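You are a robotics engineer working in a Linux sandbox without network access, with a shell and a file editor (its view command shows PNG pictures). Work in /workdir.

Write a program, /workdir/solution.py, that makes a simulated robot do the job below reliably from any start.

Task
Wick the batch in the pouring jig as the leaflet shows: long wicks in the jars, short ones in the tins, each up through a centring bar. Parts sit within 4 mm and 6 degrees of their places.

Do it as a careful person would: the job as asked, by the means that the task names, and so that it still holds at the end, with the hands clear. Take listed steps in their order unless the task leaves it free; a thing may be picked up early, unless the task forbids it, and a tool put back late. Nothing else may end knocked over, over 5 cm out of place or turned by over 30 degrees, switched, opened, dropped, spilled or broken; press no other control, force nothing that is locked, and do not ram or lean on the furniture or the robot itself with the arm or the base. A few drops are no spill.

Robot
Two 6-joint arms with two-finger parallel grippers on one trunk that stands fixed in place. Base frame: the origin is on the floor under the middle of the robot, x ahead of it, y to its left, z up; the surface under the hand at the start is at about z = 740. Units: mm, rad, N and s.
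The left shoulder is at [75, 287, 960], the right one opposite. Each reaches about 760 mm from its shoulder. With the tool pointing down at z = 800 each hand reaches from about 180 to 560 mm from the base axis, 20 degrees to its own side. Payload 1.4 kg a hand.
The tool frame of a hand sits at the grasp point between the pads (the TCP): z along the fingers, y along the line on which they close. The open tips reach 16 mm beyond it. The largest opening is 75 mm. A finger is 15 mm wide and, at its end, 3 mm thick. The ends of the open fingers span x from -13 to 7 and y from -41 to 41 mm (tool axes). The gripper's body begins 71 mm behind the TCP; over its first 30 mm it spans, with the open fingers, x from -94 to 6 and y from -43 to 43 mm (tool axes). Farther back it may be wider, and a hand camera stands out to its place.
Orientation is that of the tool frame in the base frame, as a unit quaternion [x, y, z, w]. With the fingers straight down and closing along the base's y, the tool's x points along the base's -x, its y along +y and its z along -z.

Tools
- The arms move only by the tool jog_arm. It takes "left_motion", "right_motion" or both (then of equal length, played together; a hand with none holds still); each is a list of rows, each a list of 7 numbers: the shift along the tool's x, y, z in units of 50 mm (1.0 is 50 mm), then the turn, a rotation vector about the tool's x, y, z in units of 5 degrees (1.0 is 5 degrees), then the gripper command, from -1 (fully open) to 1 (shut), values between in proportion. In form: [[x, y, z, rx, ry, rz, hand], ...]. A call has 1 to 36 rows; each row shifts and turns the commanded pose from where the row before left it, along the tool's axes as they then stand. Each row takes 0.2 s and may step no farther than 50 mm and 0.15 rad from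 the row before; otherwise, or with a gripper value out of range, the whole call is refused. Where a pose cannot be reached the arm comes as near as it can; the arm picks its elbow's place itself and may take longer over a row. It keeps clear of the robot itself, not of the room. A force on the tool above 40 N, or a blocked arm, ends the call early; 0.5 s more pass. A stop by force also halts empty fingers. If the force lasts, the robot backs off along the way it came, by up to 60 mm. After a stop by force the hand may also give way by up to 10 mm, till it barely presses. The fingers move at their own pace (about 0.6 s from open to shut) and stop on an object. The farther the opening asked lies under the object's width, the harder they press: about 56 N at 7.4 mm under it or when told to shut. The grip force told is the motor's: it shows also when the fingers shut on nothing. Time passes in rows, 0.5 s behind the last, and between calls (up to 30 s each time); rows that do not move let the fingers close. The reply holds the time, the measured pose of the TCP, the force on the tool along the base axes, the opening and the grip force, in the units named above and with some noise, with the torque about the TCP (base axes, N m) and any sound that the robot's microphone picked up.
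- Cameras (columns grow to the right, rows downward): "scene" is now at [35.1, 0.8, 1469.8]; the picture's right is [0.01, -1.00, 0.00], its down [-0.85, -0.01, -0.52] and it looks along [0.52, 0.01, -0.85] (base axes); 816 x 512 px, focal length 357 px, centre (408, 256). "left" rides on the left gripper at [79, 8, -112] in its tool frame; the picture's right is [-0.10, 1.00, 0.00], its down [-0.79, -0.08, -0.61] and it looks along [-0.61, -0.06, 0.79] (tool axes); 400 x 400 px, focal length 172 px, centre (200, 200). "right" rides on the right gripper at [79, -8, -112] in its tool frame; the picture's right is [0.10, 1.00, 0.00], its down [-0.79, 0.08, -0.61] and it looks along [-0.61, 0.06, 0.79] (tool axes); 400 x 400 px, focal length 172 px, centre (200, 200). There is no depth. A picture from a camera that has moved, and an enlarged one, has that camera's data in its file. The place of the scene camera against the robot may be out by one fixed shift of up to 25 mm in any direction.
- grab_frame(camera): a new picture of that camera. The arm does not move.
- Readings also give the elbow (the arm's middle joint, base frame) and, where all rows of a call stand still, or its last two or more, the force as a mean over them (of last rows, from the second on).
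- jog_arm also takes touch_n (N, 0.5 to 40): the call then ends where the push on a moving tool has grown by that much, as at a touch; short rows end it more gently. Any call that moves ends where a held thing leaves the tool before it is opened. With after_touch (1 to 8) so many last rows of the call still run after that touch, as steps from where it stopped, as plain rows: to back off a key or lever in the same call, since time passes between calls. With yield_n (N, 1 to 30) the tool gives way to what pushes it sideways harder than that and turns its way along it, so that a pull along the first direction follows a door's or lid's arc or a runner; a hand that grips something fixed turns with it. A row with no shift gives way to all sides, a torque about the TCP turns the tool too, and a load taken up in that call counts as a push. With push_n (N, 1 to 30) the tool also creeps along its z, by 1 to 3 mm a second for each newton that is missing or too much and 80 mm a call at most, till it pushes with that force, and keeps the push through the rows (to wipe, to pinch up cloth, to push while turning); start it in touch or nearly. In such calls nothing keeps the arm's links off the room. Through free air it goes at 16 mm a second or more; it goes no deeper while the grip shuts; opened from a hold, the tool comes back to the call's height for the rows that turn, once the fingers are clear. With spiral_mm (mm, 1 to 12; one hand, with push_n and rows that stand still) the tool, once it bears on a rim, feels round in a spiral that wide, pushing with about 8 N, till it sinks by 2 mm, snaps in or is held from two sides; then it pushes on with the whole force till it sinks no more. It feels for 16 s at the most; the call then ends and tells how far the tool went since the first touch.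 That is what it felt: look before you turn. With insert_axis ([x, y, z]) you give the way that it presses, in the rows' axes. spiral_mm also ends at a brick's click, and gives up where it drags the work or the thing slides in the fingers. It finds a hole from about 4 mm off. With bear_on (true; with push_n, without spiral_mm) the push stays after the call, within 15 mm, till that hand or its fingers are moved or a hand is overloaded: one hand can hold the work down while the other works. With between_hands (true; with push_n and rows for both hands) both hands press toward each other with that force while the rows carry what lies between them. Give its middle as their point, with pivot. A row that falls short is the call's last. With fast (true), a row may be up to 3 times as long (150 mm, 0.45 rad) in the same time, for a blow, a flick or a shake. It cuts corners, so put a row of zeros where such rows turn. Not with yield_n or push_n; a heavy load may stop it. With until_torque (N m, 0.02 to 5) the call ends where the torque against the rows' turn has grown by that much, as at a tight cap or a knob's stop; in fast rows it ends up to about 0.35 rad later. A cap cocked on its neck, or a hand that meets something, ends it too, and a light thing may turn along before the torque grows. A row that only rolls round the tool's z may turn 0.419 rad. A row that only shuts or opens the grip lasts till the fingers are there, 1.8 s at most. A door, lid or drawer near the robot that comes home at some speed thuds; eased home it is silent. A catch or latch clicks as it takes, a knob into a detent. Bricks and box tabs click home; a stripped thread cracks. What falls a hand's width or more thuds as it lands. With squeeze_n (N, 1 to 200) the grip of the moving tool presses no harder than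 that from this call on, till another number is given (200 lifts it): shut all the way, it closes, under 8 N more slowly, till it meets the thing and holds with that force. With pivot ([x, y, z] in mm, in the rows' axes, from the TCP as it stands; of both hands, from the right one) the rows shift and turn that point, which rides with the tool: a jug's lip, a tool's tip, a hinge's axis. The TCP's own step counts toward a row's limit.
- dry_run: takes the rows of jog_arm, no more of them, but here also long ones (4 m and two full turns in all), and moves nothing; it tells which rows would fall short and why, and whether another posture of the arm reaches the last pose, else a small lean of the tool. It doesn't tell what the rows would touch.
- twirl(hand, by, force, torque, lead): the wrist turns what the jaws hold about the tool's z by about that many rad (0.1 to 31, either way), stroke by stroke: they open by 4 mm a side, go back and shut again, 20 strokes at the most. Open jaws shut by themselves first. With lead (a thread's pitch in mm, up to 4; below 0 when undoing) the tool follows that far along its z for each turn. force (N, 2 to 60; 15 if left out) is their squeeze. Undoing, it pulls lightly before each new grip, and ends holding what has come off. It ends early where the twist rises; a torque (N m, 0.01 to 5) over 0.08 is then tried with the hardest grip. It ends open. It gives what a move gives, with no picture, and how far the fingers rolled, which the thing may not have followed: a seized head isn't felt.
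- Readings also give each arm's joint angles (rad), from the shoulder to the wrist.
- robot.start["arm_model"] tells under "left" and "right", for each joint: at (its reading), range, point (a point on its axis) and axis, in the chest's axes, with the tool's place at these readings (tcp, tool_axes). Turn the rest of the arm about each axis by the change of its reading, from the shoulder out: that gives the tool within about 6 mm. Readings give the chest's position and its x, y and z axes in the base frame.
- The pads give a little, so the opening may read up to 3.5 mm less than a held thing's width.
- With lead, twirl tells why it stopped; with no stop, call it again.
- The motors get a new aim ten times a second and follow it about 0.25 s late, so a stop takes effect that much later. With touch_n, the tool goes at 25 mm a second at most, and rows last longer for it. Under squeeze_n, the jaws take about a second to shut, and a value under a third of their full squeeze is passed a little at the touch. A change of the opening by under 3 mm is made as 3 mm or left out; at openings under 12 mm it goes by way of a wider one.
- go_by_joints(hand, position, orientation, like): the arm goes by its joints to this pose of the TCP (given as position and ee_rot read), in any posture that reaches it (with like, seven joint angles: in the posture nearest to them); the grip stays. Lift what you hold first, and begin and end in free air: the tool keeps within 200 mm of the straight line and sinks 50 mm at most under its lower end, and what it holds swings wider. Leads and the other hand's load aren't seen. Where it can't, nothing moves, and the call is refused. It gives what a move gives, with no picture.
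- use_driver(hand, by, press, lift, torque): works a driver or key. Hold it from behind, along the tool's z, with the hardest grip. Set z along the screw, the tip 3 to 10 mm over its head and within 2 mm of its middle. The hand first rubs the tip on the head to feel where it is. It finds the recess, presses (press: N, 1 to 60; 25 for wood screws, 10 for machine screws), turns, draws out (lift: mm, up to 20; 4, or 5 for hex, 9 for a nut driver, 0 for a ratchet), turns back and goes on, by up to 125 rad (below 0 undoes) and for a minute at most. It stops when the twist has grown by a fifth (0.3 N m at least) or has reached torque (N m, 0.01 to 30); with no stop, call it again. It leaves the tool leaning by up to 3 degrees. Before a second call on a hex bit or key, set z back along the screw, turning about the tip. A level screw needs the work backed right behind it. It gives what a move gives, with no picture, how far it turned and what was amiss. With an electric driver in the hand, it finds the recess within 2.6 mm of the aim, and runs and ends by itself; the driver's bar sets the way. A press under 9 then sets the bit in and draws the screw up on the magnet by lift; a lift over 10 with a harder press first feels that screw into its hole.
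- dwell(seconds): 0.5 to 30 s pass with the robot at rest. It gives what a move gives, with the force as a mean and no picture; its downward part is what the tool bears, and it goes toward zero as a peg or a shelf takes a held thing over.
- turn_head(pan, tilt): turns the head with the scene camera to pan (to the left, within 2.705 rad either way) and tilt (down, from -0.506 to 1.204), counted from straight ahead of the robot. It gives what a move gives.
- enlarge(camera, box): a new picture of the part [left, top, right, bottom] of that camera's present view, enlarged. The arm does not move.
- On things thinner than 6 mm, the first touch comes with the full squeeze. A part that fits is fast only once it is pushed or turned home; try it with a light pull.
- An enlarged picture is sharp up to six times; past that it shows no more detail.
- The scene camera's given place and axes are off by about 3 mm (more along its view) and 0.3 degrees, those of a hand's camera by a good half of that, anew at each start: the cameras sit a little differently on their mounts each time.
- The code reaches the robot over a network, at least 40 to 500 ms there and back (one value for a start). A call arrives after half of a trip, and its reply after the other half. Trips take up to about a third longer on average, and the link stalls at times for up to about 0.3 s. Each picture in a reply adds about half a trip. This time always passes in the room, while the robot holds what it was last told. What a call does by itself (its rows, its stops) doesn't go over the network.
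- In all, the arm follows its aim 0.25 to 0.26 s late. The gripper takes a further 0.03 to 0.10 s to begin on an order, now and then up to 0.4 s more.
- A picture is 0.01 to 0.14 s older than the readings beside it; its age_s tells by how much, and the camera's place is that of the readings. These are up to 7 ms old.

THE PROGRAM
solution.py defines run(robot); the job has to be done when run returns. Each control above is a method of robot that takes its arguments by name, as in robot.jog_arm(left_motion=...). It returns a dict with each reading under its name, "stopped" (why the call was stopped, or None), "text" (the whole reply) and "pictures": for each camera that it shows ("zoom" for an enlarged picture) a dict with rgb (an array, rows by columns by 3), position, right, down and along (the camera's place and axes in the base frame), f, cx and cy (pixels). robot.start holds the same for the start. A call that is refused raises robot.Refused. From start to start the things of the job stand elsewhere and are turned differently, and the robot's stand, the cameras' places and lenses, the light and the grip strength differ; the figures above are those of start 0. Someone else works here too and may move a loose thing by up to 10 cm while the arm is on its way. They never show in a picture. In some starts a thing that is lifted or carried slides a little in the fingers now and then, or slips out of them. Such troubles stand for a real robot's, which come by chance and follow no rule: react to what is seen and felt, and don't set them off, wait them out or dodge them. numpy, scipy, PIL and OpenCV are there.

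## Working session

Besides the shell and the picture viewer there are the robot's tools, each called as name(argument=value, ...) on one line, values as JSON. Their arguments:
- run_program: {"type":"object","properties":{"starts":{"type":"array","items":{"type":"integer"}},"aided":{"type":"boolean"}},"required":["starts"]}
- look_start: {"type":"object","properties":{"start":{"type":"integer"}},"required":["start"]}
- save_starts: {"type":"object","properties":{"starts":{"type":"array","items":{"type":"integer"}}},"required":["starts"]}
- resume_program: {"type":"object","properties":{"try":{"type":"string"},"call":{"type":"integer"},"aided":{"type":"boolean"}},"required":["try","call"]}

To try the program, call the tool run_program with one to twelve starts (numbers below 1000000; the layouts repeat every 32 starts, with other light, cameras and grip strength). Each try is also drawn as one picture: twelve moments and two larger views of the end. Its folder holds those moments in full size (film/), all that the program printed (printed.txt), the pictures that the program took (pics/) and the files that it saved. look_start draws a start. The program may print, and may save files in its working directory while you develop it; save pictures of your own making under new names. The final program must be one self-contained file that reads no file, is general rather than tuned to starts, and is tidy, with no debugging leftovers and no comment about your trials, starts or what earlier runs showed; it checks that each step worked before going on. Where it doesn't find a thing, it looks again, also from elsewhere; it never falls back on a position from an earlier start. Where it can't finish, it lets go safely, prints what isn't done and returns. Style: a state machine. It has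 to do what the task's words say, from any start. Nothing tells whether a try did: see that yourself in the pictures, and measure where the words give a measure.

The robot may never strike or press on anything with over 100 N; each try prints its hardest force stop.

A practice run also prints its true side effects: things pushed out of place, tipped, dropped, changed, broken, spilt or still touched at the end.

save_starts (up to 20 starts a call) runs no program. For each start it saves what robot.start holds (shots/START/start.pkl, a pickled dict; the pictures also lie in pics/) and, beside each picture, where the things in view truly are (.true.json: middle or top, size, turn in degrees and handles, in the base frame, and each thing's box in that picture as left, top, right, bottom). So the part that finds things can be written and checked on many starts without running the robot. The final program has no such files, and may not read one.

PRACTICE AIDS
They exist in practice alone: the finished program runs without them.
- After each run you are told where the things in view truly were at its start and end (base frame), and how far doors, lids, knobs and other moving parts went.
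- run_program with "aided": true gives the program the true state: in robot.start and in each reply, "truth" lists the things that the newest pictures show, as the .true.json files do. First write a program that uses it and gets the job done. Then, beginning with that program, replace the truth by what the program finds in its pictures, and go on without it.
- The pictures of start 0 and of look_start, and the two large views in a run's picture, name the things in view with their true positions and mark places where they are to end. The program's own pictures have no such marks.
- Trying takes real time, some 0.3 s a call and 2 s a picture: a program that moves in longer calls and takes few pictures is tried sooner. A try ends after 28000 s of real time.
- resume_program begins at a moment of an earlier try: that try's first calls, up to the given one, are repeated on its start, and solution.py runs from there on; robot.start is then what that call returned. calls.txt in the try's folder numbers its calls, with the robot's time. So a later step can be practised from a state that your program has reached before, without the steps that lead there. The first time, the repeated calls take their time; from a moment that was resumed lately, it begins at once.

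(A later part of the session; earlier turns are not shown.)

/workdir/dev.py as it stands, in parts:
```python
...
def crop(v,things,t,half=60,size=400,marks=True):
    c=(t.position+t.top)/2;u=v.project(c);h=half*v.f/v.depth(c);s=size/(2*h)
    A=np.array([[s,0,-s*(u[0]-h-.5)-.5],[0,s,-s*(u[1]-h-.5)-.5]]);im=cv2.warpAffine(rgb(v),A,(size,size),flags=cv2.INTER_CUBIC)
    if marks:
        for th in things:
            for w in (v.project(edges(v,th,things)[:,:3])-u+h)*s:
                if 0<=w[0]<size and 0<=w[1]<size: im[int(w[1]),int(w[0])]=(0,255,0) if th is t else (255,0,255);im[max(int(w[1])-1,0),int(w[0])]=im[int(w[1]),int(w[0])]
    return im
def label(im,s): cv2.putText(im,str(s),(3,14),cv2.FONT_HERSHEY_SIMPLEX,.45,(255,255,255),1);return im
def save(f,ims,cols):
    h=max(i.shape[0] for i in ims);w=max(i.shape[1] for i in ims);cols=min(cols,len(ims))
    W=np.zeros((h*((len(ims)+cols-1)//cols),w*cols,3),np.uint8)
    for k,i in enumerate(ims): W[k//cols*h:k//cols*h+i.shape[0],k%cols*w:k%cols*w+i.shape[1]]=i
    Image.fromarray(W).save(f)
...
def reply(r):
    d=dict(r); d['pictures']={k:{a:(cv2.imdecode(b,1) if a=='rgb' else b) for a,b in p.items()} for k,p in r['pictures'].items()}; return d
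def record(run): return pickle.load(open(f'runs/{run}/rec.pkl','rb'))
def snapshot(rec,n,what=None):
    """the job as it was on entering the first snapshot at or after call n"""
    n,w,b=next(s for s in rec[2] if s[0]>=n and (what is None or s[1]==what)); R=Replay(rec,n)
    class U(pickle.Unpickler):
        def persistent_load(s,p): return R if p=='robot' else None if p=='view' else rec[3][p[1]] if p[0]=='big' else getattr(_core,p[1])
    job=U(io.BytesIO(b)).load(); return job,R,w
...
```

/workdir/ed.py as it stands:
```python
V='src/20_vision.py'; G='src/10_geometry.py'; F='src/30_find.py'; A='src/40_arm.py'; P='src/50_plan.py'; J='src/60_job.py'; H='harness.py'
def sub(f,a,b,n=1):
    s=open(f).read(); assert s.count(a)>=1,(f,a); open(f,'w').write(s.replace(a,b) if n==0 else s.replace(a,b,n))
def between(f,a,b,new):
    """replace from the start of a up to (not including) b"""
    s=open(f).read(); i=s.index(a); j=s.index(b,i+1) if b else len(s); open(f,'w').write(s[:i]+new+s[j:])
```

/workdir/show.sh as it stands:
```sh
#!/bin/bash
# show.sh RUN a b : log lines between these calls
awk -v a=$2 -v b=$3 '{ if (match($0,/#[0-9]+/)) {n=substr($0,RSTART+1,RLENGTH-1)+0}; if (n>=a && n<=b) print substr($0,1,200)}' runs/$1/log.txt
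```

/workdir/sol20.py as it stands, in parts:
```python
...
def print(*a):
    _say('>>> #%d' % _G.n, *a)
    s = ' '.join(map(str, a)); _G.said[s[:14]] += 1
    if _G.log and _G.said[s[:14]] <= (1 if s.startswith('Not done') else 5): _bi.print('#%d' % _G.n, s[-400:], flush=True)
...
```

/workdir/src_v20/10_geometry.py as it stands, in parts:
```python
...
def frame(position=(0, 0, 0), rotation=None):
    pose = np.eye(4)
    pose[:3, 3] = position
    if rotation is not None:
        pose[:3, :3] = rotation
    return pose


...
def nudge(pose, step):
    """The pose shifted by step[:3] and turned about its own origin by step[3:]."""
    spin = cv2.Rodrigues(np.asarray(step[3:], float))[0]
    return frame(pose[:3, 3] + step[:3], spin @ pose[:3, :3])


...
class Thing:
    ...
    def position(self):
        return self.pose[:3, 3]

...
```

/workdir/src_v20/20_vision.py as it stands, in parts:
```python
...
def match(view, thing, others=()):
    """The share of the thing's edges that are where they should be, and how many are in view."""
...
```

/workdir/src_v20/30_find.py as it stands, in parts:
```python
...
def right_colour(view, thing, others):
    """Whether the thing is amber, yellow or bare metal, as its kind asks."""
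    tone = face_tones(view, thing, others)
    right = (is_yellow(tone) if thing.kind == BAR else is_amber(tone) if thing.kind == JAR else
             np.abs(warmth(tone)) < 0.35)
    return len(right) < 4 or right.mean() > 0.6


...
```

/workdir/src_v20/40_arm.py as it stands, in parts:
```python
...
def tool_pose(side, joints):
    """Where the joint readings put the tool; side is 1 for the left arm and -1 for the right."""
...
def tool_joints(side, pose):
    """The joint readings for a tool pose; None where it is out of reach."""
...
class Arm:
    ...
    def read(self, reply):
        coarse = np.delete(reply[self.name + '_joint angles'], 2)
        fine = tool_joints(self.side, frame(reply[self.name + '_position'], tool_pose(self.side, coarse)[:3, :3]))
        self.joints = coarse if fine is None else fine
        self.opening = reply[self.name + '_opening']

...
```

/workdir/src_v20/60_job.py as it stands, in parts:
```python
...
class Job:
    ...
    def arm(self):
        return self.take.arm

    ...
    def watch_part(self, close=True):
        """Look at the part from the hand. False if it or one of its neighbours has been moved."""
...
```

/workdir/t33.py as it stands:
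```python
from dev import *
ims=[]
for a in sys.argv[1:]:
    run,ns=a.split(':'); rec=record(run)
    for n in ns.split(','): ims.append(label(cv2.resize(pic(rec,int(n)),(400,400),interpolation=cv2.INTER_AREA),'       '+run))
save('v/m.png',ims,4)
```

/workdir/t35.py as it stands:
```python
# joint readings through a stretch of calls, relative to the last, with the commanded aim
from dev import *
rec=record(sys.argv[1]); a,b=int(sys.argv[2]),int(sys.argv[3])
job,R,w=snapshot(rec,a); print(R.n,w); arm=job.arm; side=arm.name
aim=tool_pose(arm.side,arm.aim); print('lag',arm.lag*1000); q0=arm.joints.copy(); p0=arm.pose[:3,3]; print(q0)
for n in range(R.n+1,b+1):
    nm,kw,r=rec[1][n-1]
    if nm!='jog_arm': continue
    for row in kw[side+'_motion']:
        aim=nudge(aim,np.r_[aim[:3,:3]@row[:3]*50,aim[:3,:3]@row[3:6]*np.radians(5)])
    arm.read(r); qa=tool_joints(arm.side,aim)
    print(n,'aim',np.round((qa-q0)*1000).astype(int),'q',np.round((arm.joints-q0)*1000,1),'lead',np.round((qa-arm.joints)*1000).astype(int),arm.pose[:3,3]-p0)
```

```bash
cd /workdir; ./show.sh 020_start73 232 400 | cut -c1-170| grep -v "load True" ; python3 t33.py 020_start73:203,204,272,294,388,399,410,420 020_start71:146,147,157,167
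```

```text
  #244 settle True n=7 from [-5.9  4.6 -0.2] to [ 0.9 -0.8  1.7 -0.  -0.2 -0.2]
  #245 glide [-6.1  1.7  9.   0.1  0.7 -0.2] F [ 3.  -0.2  7.6]
>>> #245 Trying again: the jar did not come down into its place
  #260 settle True n=6 from [-6.4  3.8 -0.1] to [-0.8  0.4  0.2  0.3 -0.  -0.3]
  #261 glide [-5.   1.8  8.8  0.1  0.5 -0.2] F [1.9 0.5 8. ]
>>> #261 Trying again: the jar did not come down into its place
  #272 settle True n=2 from [-8.6  4.6 -1.8] to [ 0.3 -0.5  0.5  0.2 -0.2 -0.2]
  #273 glide [-6.8  3.2  8.6  0.3  0.9 -0.2] F [1.5 0.4 7.6]
>>> #273 Trying again: the jar did not come down into its place
  #286 settle True n=4 from [-7.3  5.4  2.3] to [-0.7  0.   1.  -0.  -0.1 -0.5]
  #287 glide [-5.2  3.   1.4  0.2  0.3 -0.6] F [-0.3 -0.4  4.1]
  #291 check True s=0.96 loc [ 0.1 -0.7  0.3 -0.1  0.  -0.1] | off [-4.7  2.6  0.  -0.   0.  -0. ] top [-4.7  2.6  0. ] fits 0.96/0.96 tip None true-est [-0.  -0.2 -0. ] 
#291 t=509 CHOOSE jar at [243.1 138.7] -> 0 left tilt 0 az -45/45 open 74 gap 18/22
  #294 part False s=0.0 loc [ 0.4 -0.3  0.3 -0.1 -0.2  0.2] |  true-est [-0.1 -0.3 -0. ] tilt 0/0.0
>>> #294 Setback: the jar or a thing near it is not where it was
#301 SURVEY {'jar': 3, 'bar': 5, 'short wick': 2, 'long wick': 3} [0, 1, 0, 1, 0]
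#301 t=522 CHOOSE jar at [484.3  35.5] -> 0 left tilt 0 az 75/45 open 74 gap 21/22
  #304 part True s=0.9 loc [-0.5  0.4  1.3  0.  -0.1  0. ] |  true-est [-0.2  0.3  0. ] tilt 0/0.0
  #307 part True s=0.89 loc [-0.9  0.   0.8 -0.1 -0.  -0. ] |  true-est [0.2 0.2 0. ] tilt 0/0.0
  #319 settle True n=11 from [-4.5 -1.7  0. ] to [ 1.3 -0.5  3.3 -0.3 -0.9  0.4]
  #322 part True s=0.91 loc [ 0.5  0.6 -0.1  0.  -0.1  0. ] |  true-est [0.4 0.5 0. ] tilt 0/0.0
  #328 settle True n=6 from [-5.8  4.1 -5.5] to [-0.1  0.3 -0.2 -0.1 -0.1  0.1]
  #333 glide [-5.9  3.  -6.7  0.5  0.6 -0. ] F [-0.3  1.  -2.5]
  #352 settle False n=12 from [3.6 2.9 3.6] to [ 3.4 -1.9  2.8 -0.1 -0.5 -0.2]
>>> #352 Trying again: the jar is not over its place
  #372 settle True n=11 from [-3.3  3.8 -4.2] to [-0.6  0.2 -0.3 -0.1  0.   0.1]
  #373 glide [-0.9 -0.4  0.4  0.   0.5  0.2] F [-0.6  2.1  4.9]
  #377 check True s=0.91 loc [ 0.2  0.1 -0.3 -0.   0.   0. ] | off [-0.3 -0.1 -0.7 -0.5  0.1  0. ] top [-0.2  0.5 -0.7] fits 0.91/0.90 tip None true-est [-0.7 -0.2  1.2] 
#377 t=624 CHOOSE jar at [465.8 -44.1] -> 4 right tilt 0 az -75/90 open 74 gap 9/35
  #381 part True s=0.91 loc [-0.  -1.  -1.3 -0.3  0.1 -0. ] |  true-est [-0.9 -0.7  0. ] tilt 0/0.0
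  #384 part True s=0.8 loc [-0.9  0.4 -0.6  0.  -0.   0. ] |  true-est [-0.4 -0.5  0. ] tilt 0/0.0
  #385 settle True n=0 from [ 1.2 -0.4  1.2] to [ 1.2 -0.4  1.2  0.2 -0.2 -0.1]
  #388 part False s=0.54 loc [ 0.9 -2.1 -0.1 -0.1 -0.1 -0.2] |  true-est [-1.3  0.2  0. ] tilt 0/0.0
>>> #388 Setback: the jar is not between the fingers
#395 SURVEY {'jar': 2, 'bar': 5, 'short wick': 2, 'long wick': 3} [1, 1, 0, 1, 0]
#395 t=653 CHOOSE jar at [465.8 -44.1] -> 4 right tilt 0 az 135/90 open 74 gap 9/35
  #399 part False s=0.4 loc [-0.5 -0.6 -1.3 -0.2 -0.1 -0.1] |  true-est [ 2.3 -1.5  0. ] tilt 0/0.0
>>> #399 Setback: the jar or a thing near it is not where it wasTraceback (most recent call last):
  File "/workdir/t33.py", line 5, in <module>
    for n in ns.split(','): ims.append(label(cv2.resize(pic(rec,int(n)),(400,400),interpolation=cv2.INTER_AREA),'       '+run))
                                                        ~~~^^^^^^^^^^^^
  File "/workdir/dev.py", line 60, in pic
    im=next(iter(reply(rec[1][n-1][2])['pictures'].values()))['rgb']
       ~~~~^^^^^^^^^^^^^^^^^^^^^^^^^^^^^^^^^^^^^^^^^^^^^^^^^^
StopIteration
```

View /workdir/v/m.png

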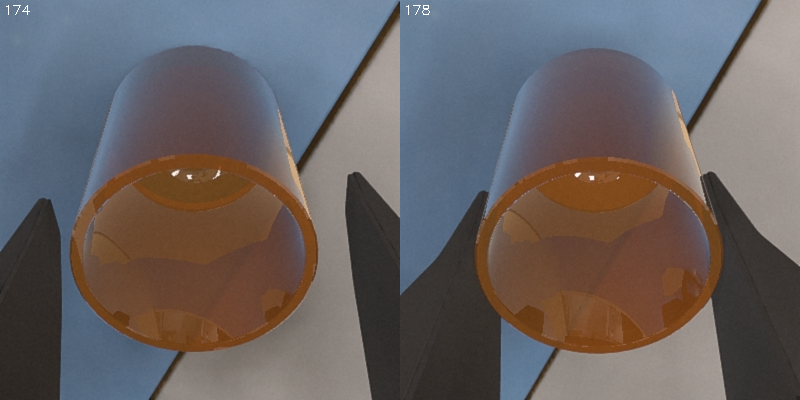

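```bash
cd /workdir; python3 - <<'E'
from ed import *
sub('dev.py',"""    im=next(iter(reply(rec[1][n-1][2])['pictures'].values()))['rgb']
    return label(""","""    while isinstance(rec[1][n-1][2],str) or not rec[1][n-1][2]['pictures']: n-=1
    im=next(iter(reply(rec[1][n-1][2])['pictures'].values()))['rgb']
    return label(""")
E
cat > t42.py <<'E'
from dev import *
rec=record(sys.argv[1])
for n,w,_ in rec[2]:
    if int(sys.argv[2])<=n<=int(sys.argv[3]) and w in('search','approach','carry','set_down','grasp'):
        job,R,_=snapshot(rec,n,w); a=[a for a in job.arms if a.name==sys.argv[4]][0]
        print(n,w,np.round(a.lag*1000).astype(int).tolist(),'aim-q',None if a.aim is None else np.round((a.aim-a.joints)*1000).astype(int),a.adrift)
E
python3 t42.py 020_start73 30 250 left | awk 'NR%2==1'; python3 t35.py 020_start73 202 213;  python3 t33.py 020_start73:203,204,272,294,388,399,410,420 020_start71:146,147,157,167
```

```text
38 search [[-6, -10, -16, -10, -6, -7], [5, 14, 7, 9, 6, 6]] aim-q [-9 -3 -2 10  6  3] False
45 search [[-6, -10, -14, -10, -6, -9], [3, 12, 7, 9, 6, 6]] aim-q [ -2   0   1  14  -7 -16] False
52 search [[-2, -12, -14, -10, -6, -9], [3, 12, 9, 9, 6, 9]] aim-q [  5 -13  10   8   6  18] False
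61 search [[-2, -10, -14, -8, -4, -7], [4, 12, 7, 9, 6, 9]] aim-q [ 9  6 -6  4  5  2] False
70 search [[-2, -10, -13, -9, -4, -7], [6, 10, 9, 9, 5, 11]] aim-q [ 24 -13  23 -12  -3  52] False
78 search [[-4, -10, -11, -10, -3, -3], [4, 8, 7, 7, 5, 11]] aim-q [ -7  18 -19 -10   3  12] False
86 search [[-6, -10, -9, -11, -3, -2], [2, 9, 6, 5, 3, 12]] aim-q [-12  14   3 -12  -6   2] False
93 search [[-8, -12, -11, -11, -3, -4], [0, 11, 8, 6, 2, 14]] aim-q [-15 -22  25   4  -2  22] False
96 approach [[-8, -12, -11, -11, -3, -4], [0, 11, 8, 6, 2, 14]] aim-q [-15 -22  25   4  -2  22] False
107 carry [[-8, -12, -11, -11, -3, -4], [0, 11, 8, 6, 2, 14]] aim-q [-15 -22  25   4  -2  22] False
125 approach [[-8, -12, -11, -11, -3, -4], [0, 11, 8, 6, 2, 14]] aim-q [-15 -22  25   4  -2  22] False
136 carry [[-8, -12, -11, -11, -3, -4], [0, 11, 8, 6, 2, 14]] aim-q [-15 -22  25   4  -2  22] False
152 approach [[-8, -12, -11, -11, -3, -4], [0, 11, 8, 6, 2, 14]] aim-q [-15 -22  25   4  -2  22] False
164 carry [[-8, -12, -11, -11, -3, -4], [0, 11, 8, 6, 2, 14]] aim-q [-15 -22  25   4  -2  22] False
179 approach [[-8, -12, -11, -11, -3, -4], [0, 11, 8, 6, 2, 14]] aim-q [-15 -22  25   4  -2  22] False
195 carry [[-8, -12, -13, -10, -5, -4], [-2, 14, 6, 8, 2, 14]] aim-q [-14  11 -14  -5   1  12] False
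213 carry [[-8, -10, -15, -8, -5, -3], [-4, 14, 4, 9, 2, 14]] aim-q [-11  40   3 -42  -5  17] False
228 carry [[-8, -8, -17, -6, -5, -3], [-4, 18, 4, 9, 2, 14]] aim-q [-16  44   2 -36  -5  16] False
245 carry [[-8, -9, -19, -3, -5, -3], [-4, 18, 4, 10, 2, 14]] aim-q [-12  43   3 -37  -3  14] False
202 watch_load
lag [[ -7.83 -10.16 -15.48  -7.94  -4.75  -2.77]
 [ -3.98  14.09   4.35   8.78   2.15  13.7 ]]
[0.5  0.56 1.7  0.8  1.53 1.2 ]
205 aim [-14  52 -45   1  -7  18] q [-1.2 25.8 -7.6 -0.2 -0.   2.8] lead [-12  26 -37   1  -7  15] [-0.27  0.63 -7.54]
206 aim [-14  14 -47   1  -7  18] q [ -1.5  21.6 -18.1   4.5  -0.    2.5] lead [-12  -7 -29  -4  -7  16] [ 2.59 -0.82 -3.79]
207 aim [-14  38 -14   1  -7  18] q [-0.8 22.7  0.8  3.5  0.   3.2] lead [-13  15 -15  -3  -7  15] [-3.38  2.16 -8.14]
208 aim [-15  39 -30   1  -7  18] q [-2.3 23.  -0.2  4.1  0.   3.7] lead [-13  16 -30  -3  -8  14] [-2.89  2.54 -8.04]
209 aim [-15  41 -46   1  -7  18] q [ -3.5  23.3 -15.   -0.2  -0.    2.5] lead [-12  18 -31   1  -7  16] [ 2.84 -0.13 -5.07]
210 aim [ -8  41 -10   1  -7  18] q [ 0.9 24.8  2.2 -1.   0.1  3.9] lead [ -9  16 -12   2  -8  14] [-3.48  1.49 -9.24]
211 aim [-11  13 -24   1  -7  18] q [ 0.6 19.   6.9 -4.8  0.   3.6] lead [-12  -6 -31   6  -8  15] [-3.38  1.58 -8.2 ]
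212 aim [-14  13 -38   1  -7  18] q [ -1.3  17.  -11.7   1.8  -0.    2.7] lead [-13  -4 -26  -1  -7  15] [ 1.68 -0.41 -3.5 ]
213 aim [-11  61  16 -57  -7  21] q [ -0.4  21.   12.4 -15.4  -2.    3.6] lead [-11  40   3 -42  -5  17] [ -3.12   1.49 -10.12]
```

View /workdir/v/m.png

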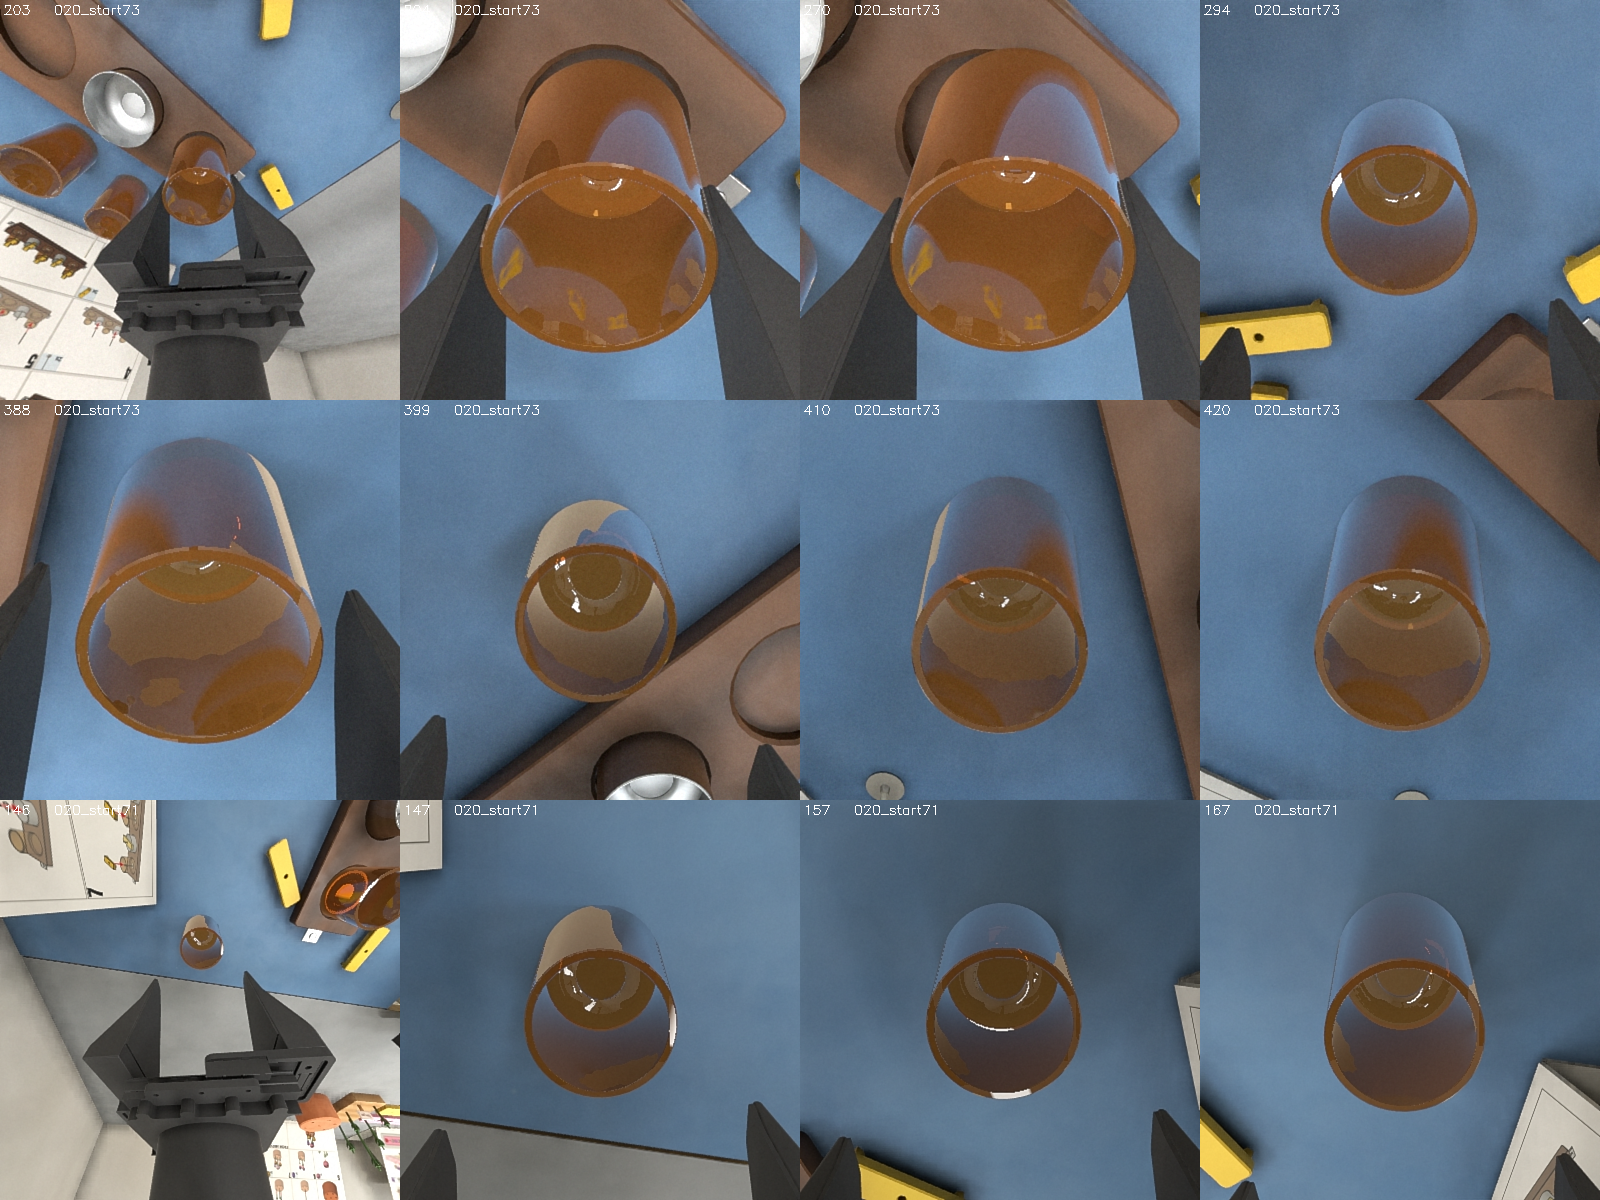

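```bash
cd /workdir; grep TEXT runs/020_start73/log.txt | head; cat > t43.py <<'E'
from dev import *
rec=record(sys.argv[1]); a,b=int(sys.argv[2]),int(sys.argv[3]); side=sys.argv[4]
job,R,w=snapshot(rec,a); arm=[x for x in job.arms if x.name==side][0]; aim=tool_pose(arm.side,arm.aim)
for n in range(R.n+1,b+1):
    nm,kw,r=rec[1][n-1]
    if nm=='go_by_joints' and kw['hand']==side: aim=frame(kw['position'],Rotation.from_quat(kw['orientation']).as_matrix())
    elif nm!='jog_arm' or side+'_motion' not in kw: continue
    lee=[]
    for row in kw.get(side+'_motion',[]):
        aim=nudge(aim,np.r_[aim[:3,:3]@row[:3]*50,aim[:3,:3]@row[3:6]*np.radians(5)]); lee.append(tool_joints(arm.side,aim))
    arm.read(r); qa=tool_joints(arm.side,aim)
    print(n,nm,len(lee),'t %.1f'%r['t'],'aim',qa,'lead',np.round((qa-arm.joints)*1000).astype(int),'min leeway %.2f'%min(map(leeway,lee),default=9),r[side+'_position'],[l for l in r['text'].split('\n') if not l.startswith(('t:','left','right','chest','head','truth'))])
E
python3 t43.py 020_start73 52 96 left; cat > t44.py <<'E'
# overlay of the part after watch_part at call n
from dev import *
ims=[]
for a in sys.argv[1:]:
    run,ns=a.split(':'); rec=record(run)
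    for n in map(int,ns.split(',')):
        job,R,w=snapshot(rec,n-2,'watch_part'); p=job.part; r=job.watch_part(); v=job.arm.view
        print(n,r,match(v,p,job.things),right_colour(v,p,job.things),[(t.kind,np.round(t.position[:2])) for t in job.things if np.linalg.norm(t.position-p.position)<100])
        ims.append(label(crop(v,job.things,p,70,500),n))
save('v/m.png',ims,3)
E
python3 t44.py 020_start73:388,399,410
```

```text
58 jog_arm 36 t 123.5 aim [ 0.22 -0.29  2.22  1.12  1.54 -1.31] lead [ -1 -11   5   0   3 -13] min leeway 0.13 [269.0, 290.7, 940.6] []
59 jog_arm 17 t 127.6 aim [ 0.84 -0.42  2.47  1.03  1.53 -1.91] lead [ 7  3 -5  4  4 -1] min leeway 0.15 [208.6, 185.5, 898.6] []
62 jog_arm 36 t 137.7 aim [-0.48 -0.13  1.89  1.27  1.56 -0.6 ] lead [-14  13 -15   6  -1   0] min leeway 0.15 [251.3, 423.4, 989.6] []
63 jog_arm 17 t 141.8 aim [-1.1   0.01  1.59  1.41  1.58  0.01] lead [ -1   4 -11   9   3  10] min leeway 0.13 [176.3, 530.4, 1031.4] []
68 jog_arm 12 t 157.2 aim [-0.51 -0.6   2.56  1.11  1.53  1.81] lead [ 24 -10  21 -12  -4  51] min leeway 0.13 [213.1, 333.8, 908.3] []
71 jog_arm 13 t 162.5 aim [-1.1   0.01  1.59  1.41  1.58 -0.01] lead [-21 -13  29  -9   3   1] min leeway 0.13 [182.7, 531.9, 1037.4] []
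76 jog_arm 32 t 178.0 aim [ 1.1  -0.    2.14  0.94  1.52 -1.68] lead [ -6  15 -16 -13   2  12] min leeway 0.13 [214.3, 74.2, 900.0] []
79 jog_arm 31 t 187.0 aim [-1.1   0.01  1.59  1.41  1.58  0.01] lead [-21 -13  19  -1   0  14] min leeway 0.13 [182.3, 532.2, 1034.8] []
84 jog_arm 24 t 205.0 aim [ 0.52  0.39  1.69  1.01  1.52 -0.85] lead [-11  12   5 -14  -6   2] min leeway 0.13 [371.3, 148.2, 900.5] []
87 jog_arm 14 t 210.7 aim [ 1.34  0.78  1.07  1.25  1.53 -1.27] lead [-27  40 -58  25   2 -10] min leeway 0.28 [183.5, -131.9, 899.2] []
90 jog_arm 34 t 220.3 aim [-1.11 -0.01  1.61  1.41  1.57  0.01] lead [-15 -22  25   4  -2  22] min leeway 0.13 [179.1, 531.8, 1034.5] []
388 False (0.5373134328358209, 67) True [('jig', array([376., -84.])), ('jar', array([468., -44.])), ('jar', array([466., -44.]))]
399 True (0.35, 20) True [('jig', array([376., -84.])), ('jar', array([466., -44.])), ('jar', array([466., -44.])), ('tin', array([376.,  -4.]))]
410 True (0.5, 20) True [('jig', array([376., -84.])), ('jar', array([466., -44.])), ('jar', array([466., -44.])), ('tin', array([376.,  -4.]))]
```

View /workdir/v/m.png

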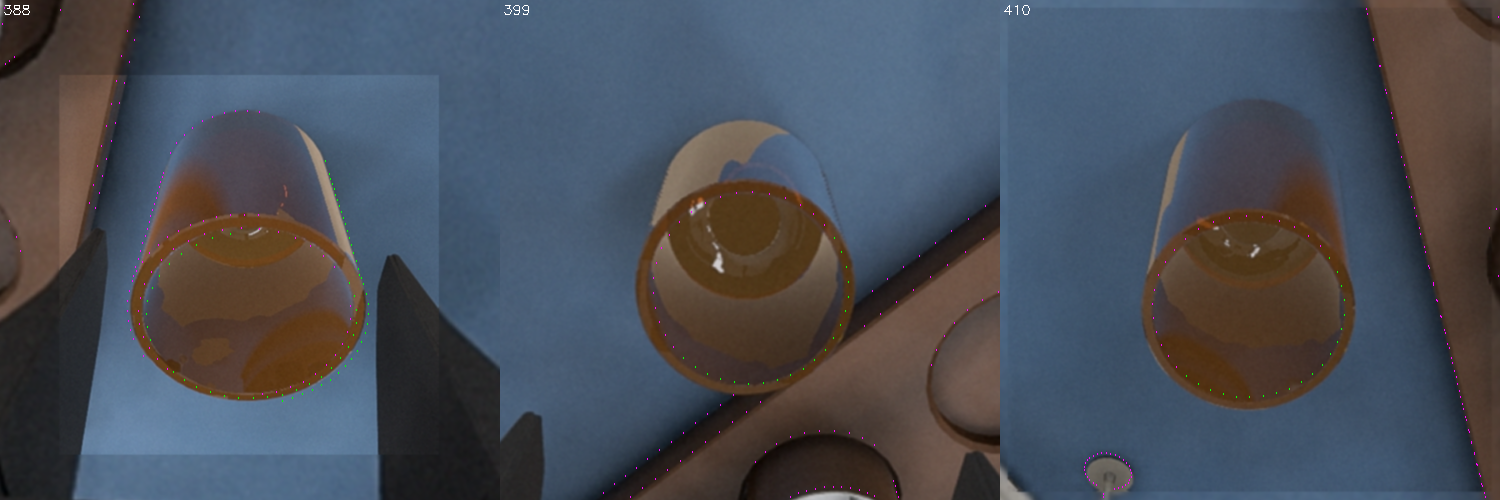

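```bash
cd /workdir; ls; wc -l src/*; cat src/10_geometry.py
```

```text
build.sh
c1.py
c2.py
c3.py
c4.py
c5.py
c6.py
c7.py
core.py
dev.py
e1.py
e2.py
e3.py
e4.py
ed.py
harness.py
kin.py
kin0.py
layouts.pkl
lib0.py
mklay.py
mont.py
mos.py
pics
pics.py
plansim.py
probe.py
probe_reach.py
resnap.log
resnap.py
runs
scal.pkl
settle.npy
shots
show.sh
sol19.py
sol20.py
solution.py
src
src_v14b
src_v15
src_v19
src_v20
start0
t1.py
t10.py
t11.py
t12.py
t13.py
t14.py
t15.py
t16.py
t17.py
t18.py
t19.py
t2.py
t20.py
t21.py
t22.py
t23.py
t24.py
t25.py
t26.py
t27.py
t28.py
t29.py
t3.py
t30.py
t31.py
t32.py
t33.py
t34.py
t35.py
t36.py
t37.py
t38.py
t39.py
t4.py
t40.py
t41.py
t42.py
t43.py
t44.py
t5.py
t6.py
t7.py
t8.py
t9.py
util.py
v
vis0.py
  171 src/10_geometry.py
  338 src/20_vision.py
  267 src/30_find.py
  325 src/40_arm.py
  167 src/50_plan.py
  516 src/60_job.py
 1784 total
"""Wick a batch of candles in the pouring jig.

Tins go into pockets 2 and 4 and jars into 1, 3 and 5; then come the short wicks, the long
wicks, and the centring bars, first on the tins and then on the jars.

The head camera finds the things. Each hand camera then fits edge models of the jig and the
parts, which tells where the hand really is and how a part sits in it. Units: mm and rad.
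"""
import collections
import enum
import functools
import itertools

import cv2
import numpy as np
from scipy.optimize import linear_sum_assignment
from scipy.spatial import ConvexHull, cKDTree
from scipy.spatial.transform import Rotation

# --------------------------------------------------------------------------------------
# The things of the job. Each has its origin in the middle of its foot, with z up.
# --------------------------------------------------------------------------------------

TABLE = 740.0
JIG, JAR, TIN, LONG_WICK, SHORT_WICK, BAR = 'jig', 'jar', 'tin', 'long wick', 'short wick', 'bar'
FINGERS = 'fingers'
VESSELS = (JAR, TIN)
WICKS = (LONG_WICK, SHORT_WICK)
COUNT = {JAR: 3, TIN: 2, LONG_WICK: 3, SHORT_WICK: 2, BAR: 5}
HEIGHT = {JIG: 20.5, JAR: 68.0, TIN: 40.0, LONG_WICK: 98.0, SHORT_WICK: 70.0, BAR: 16.0}
HALF = {JIG: (45.0, 205.0), BAR: (35.0, 10.0)}
PITCH, POCKET_RADIUS, POCKET_MOUTH = 80.0, 27.6, 29.5
VESSEL_RADIUS, DISC_RADIUS, STEM_RADIUS = 27.0, 10.0, 1.6
SEAT, FLOOR, LUG = 12.5, 5.2, 6.0
UP = np.array([0.0, 0.0, 1.0])


def turn(axis, angle):
    """The rotation about the axis 'x', 'y' or 'z'."""
    c, s = np.cos(angle), np.sin(angle)
    i, j = {'x': (1, 2), 'y': (2, 0), 'z': (0, 1)}[axis]
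    matrix = np.eye(3)
    matrix[i, i], matrix[i, j], matrix[j, i], matrix[j, j] = c, -s, s, c
    return matrix


def frame(position=(0, 0, 0), rotation=None):
    pose = np.eye(4)
    pose[:3, 3] = position
    if rotation is not None:
        pose[:3, :3] = rotation
    return pose


def inverse(pose):
    return frame(-pose[:3, 3] @ pose[:3, :3], pose[:3, :3].T)


def carry(pose, points):
    return np.asarray(points, float) @ pose[:3, :3].T + pose[:3, 3]


def nudge(pose, step):
    """The pose shifted by step[:3] and turned about its own origin by step[3:]."""
    spin = cv2.Rodrigues(np.asarray(step[3:], float))[0]
    return frame(pose[:3, 3] + step[:3], spin @ pose[:3, :3])


def step_between(start, end):
    """The step that nudges one pose into the other."""
    spin = Rotation.from_matrix(end[:3, :3] @ start[:3, :3].T)
    return np.r_[end[:3, 3] - start[:3, 3], spin.as_rotvec()]


def shifted(pose, shift):
    return frame(pose[:3, 3] + shift, pose[:3, :3])


def raised(pose, height):
    """The pose, lifted to this height if it is lower."""
    return shifted(pose, max(height - pose[2, 3], 0) * UP)


def swing(start, end):
    """The least rotation that takes one unit vector to the other."""
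    axis = np.cross(start, end)
    return cv2.Rodrigues(unit(axis) * np.arctan2(np.linalg.norm(axis), start @ end))[0]


def lean(pose):
    return np.arccos(np.clip(pose[2, 2], -1, 1))


def heading(pose):
    return np.arctan2(pose[1, 0], pose[0, 0])


def wrap(angle, period=2 * np.pi):
    return (angle + period / 2) % period - period / 2


def unit(vectors):
    return vectors / (np.linalg.norm(vectors, axis=-1, keepdims=True) + 1e-12)


def grid(*axes):
    return np.stack(np.meshgrid(*axes, indexing='ij'), -1).reshape(-1, len(axes)).astype(float)


def compass(count):
    """Level unit vectors, evenly spread."""
    angle = (np.arange(count) + 0.5) * 2 * np.pi / count
    return np.stack([np.cos(angle), np.sin(angle), np.zeros(count)], 1)


def faces(corners):
    """The planes (normal, offset) of the convex solid round these corners."""
    return np.unique(ConvexHull(corners).equations.round(4), axis=0)


def blocked(eye, points, planes):
    """Which points a convex solid hides from the eye."""
    at_eye = planes[:, :3] @ eye + planes[:, 3]
    slope = (points - eye) @ planes[:, :3].T
    cut = -at_eye / np.where(np.abs(slope) < 1e-9, 1e-9, slope)
    enter = np.where(slope < 0, cut, 0.0).max(1)
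    leave = np.where(slope >= 0, cut, 1.0).min(1)
    return enter < leave


@functools.lru_cache(None)
def solid(kind):
    """A convex stand-in for the thing, for what it hides."""
    top = HEIGHT[kind]
    if kind in HALF:
        (x, y), bottom = HALF[kind], LUG if kind == BAR else 0.0
        return faces(grid([-x - 0.5, x + 0.5], [-y - 0.5, y + 0.5], [bottom, top - 0.1]))
    rim = compass(16) * (VESSEL_RADIUS + 1.0 if kind in VESSELS else STEM_RADIUS + 1.0)
    return faces(np.vstack([rim, rim + top * UP]))


class Thing:
    """The jig or a part, where it is believed to be."""

    def __init__(self, kind, pose):
        self.kind, self.pose, self.pinched = kind, pose, False

    def hides(self, eye, points, hollow=True):
        """Which points the thing hides from the eye. Vessels and pockets can be looked into."""
        back, top = inverse(self.pose), HEIGHT[self.kind]
        eye, points = carry(back, eye), carry(back, points)
        hidden = blocked(eye, points, solid(self.kind))
        if hollow and self.kind in (JIG, *VESSELS) and eye[2] > top:
            mouth = eye + (points - eye) * (eye[2] - top) / np.maximum(eye[2] - points[:, 2:], 1)
            middle = np.round(points / PITCH) * [0, PITCH * (self.kind == JIG), 0]
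            hidden &= np.max([np.hypot(*(at - middle)[:, :2].T) for at in (mouth, points)], 0) > VESSEL_RADIUS - 4
        return hidden

    @property
    def position(self):
        return self.pose[:3, 3]

    @property
    def top(self):
        return carry(self.pose, HEIGHT[self.kind] * UP)


def standing(kind, xy, yaw=0.0):
    return Thing(kind, frame([xy[0], xy[1], TABLE], turn('z', yaw)))
```

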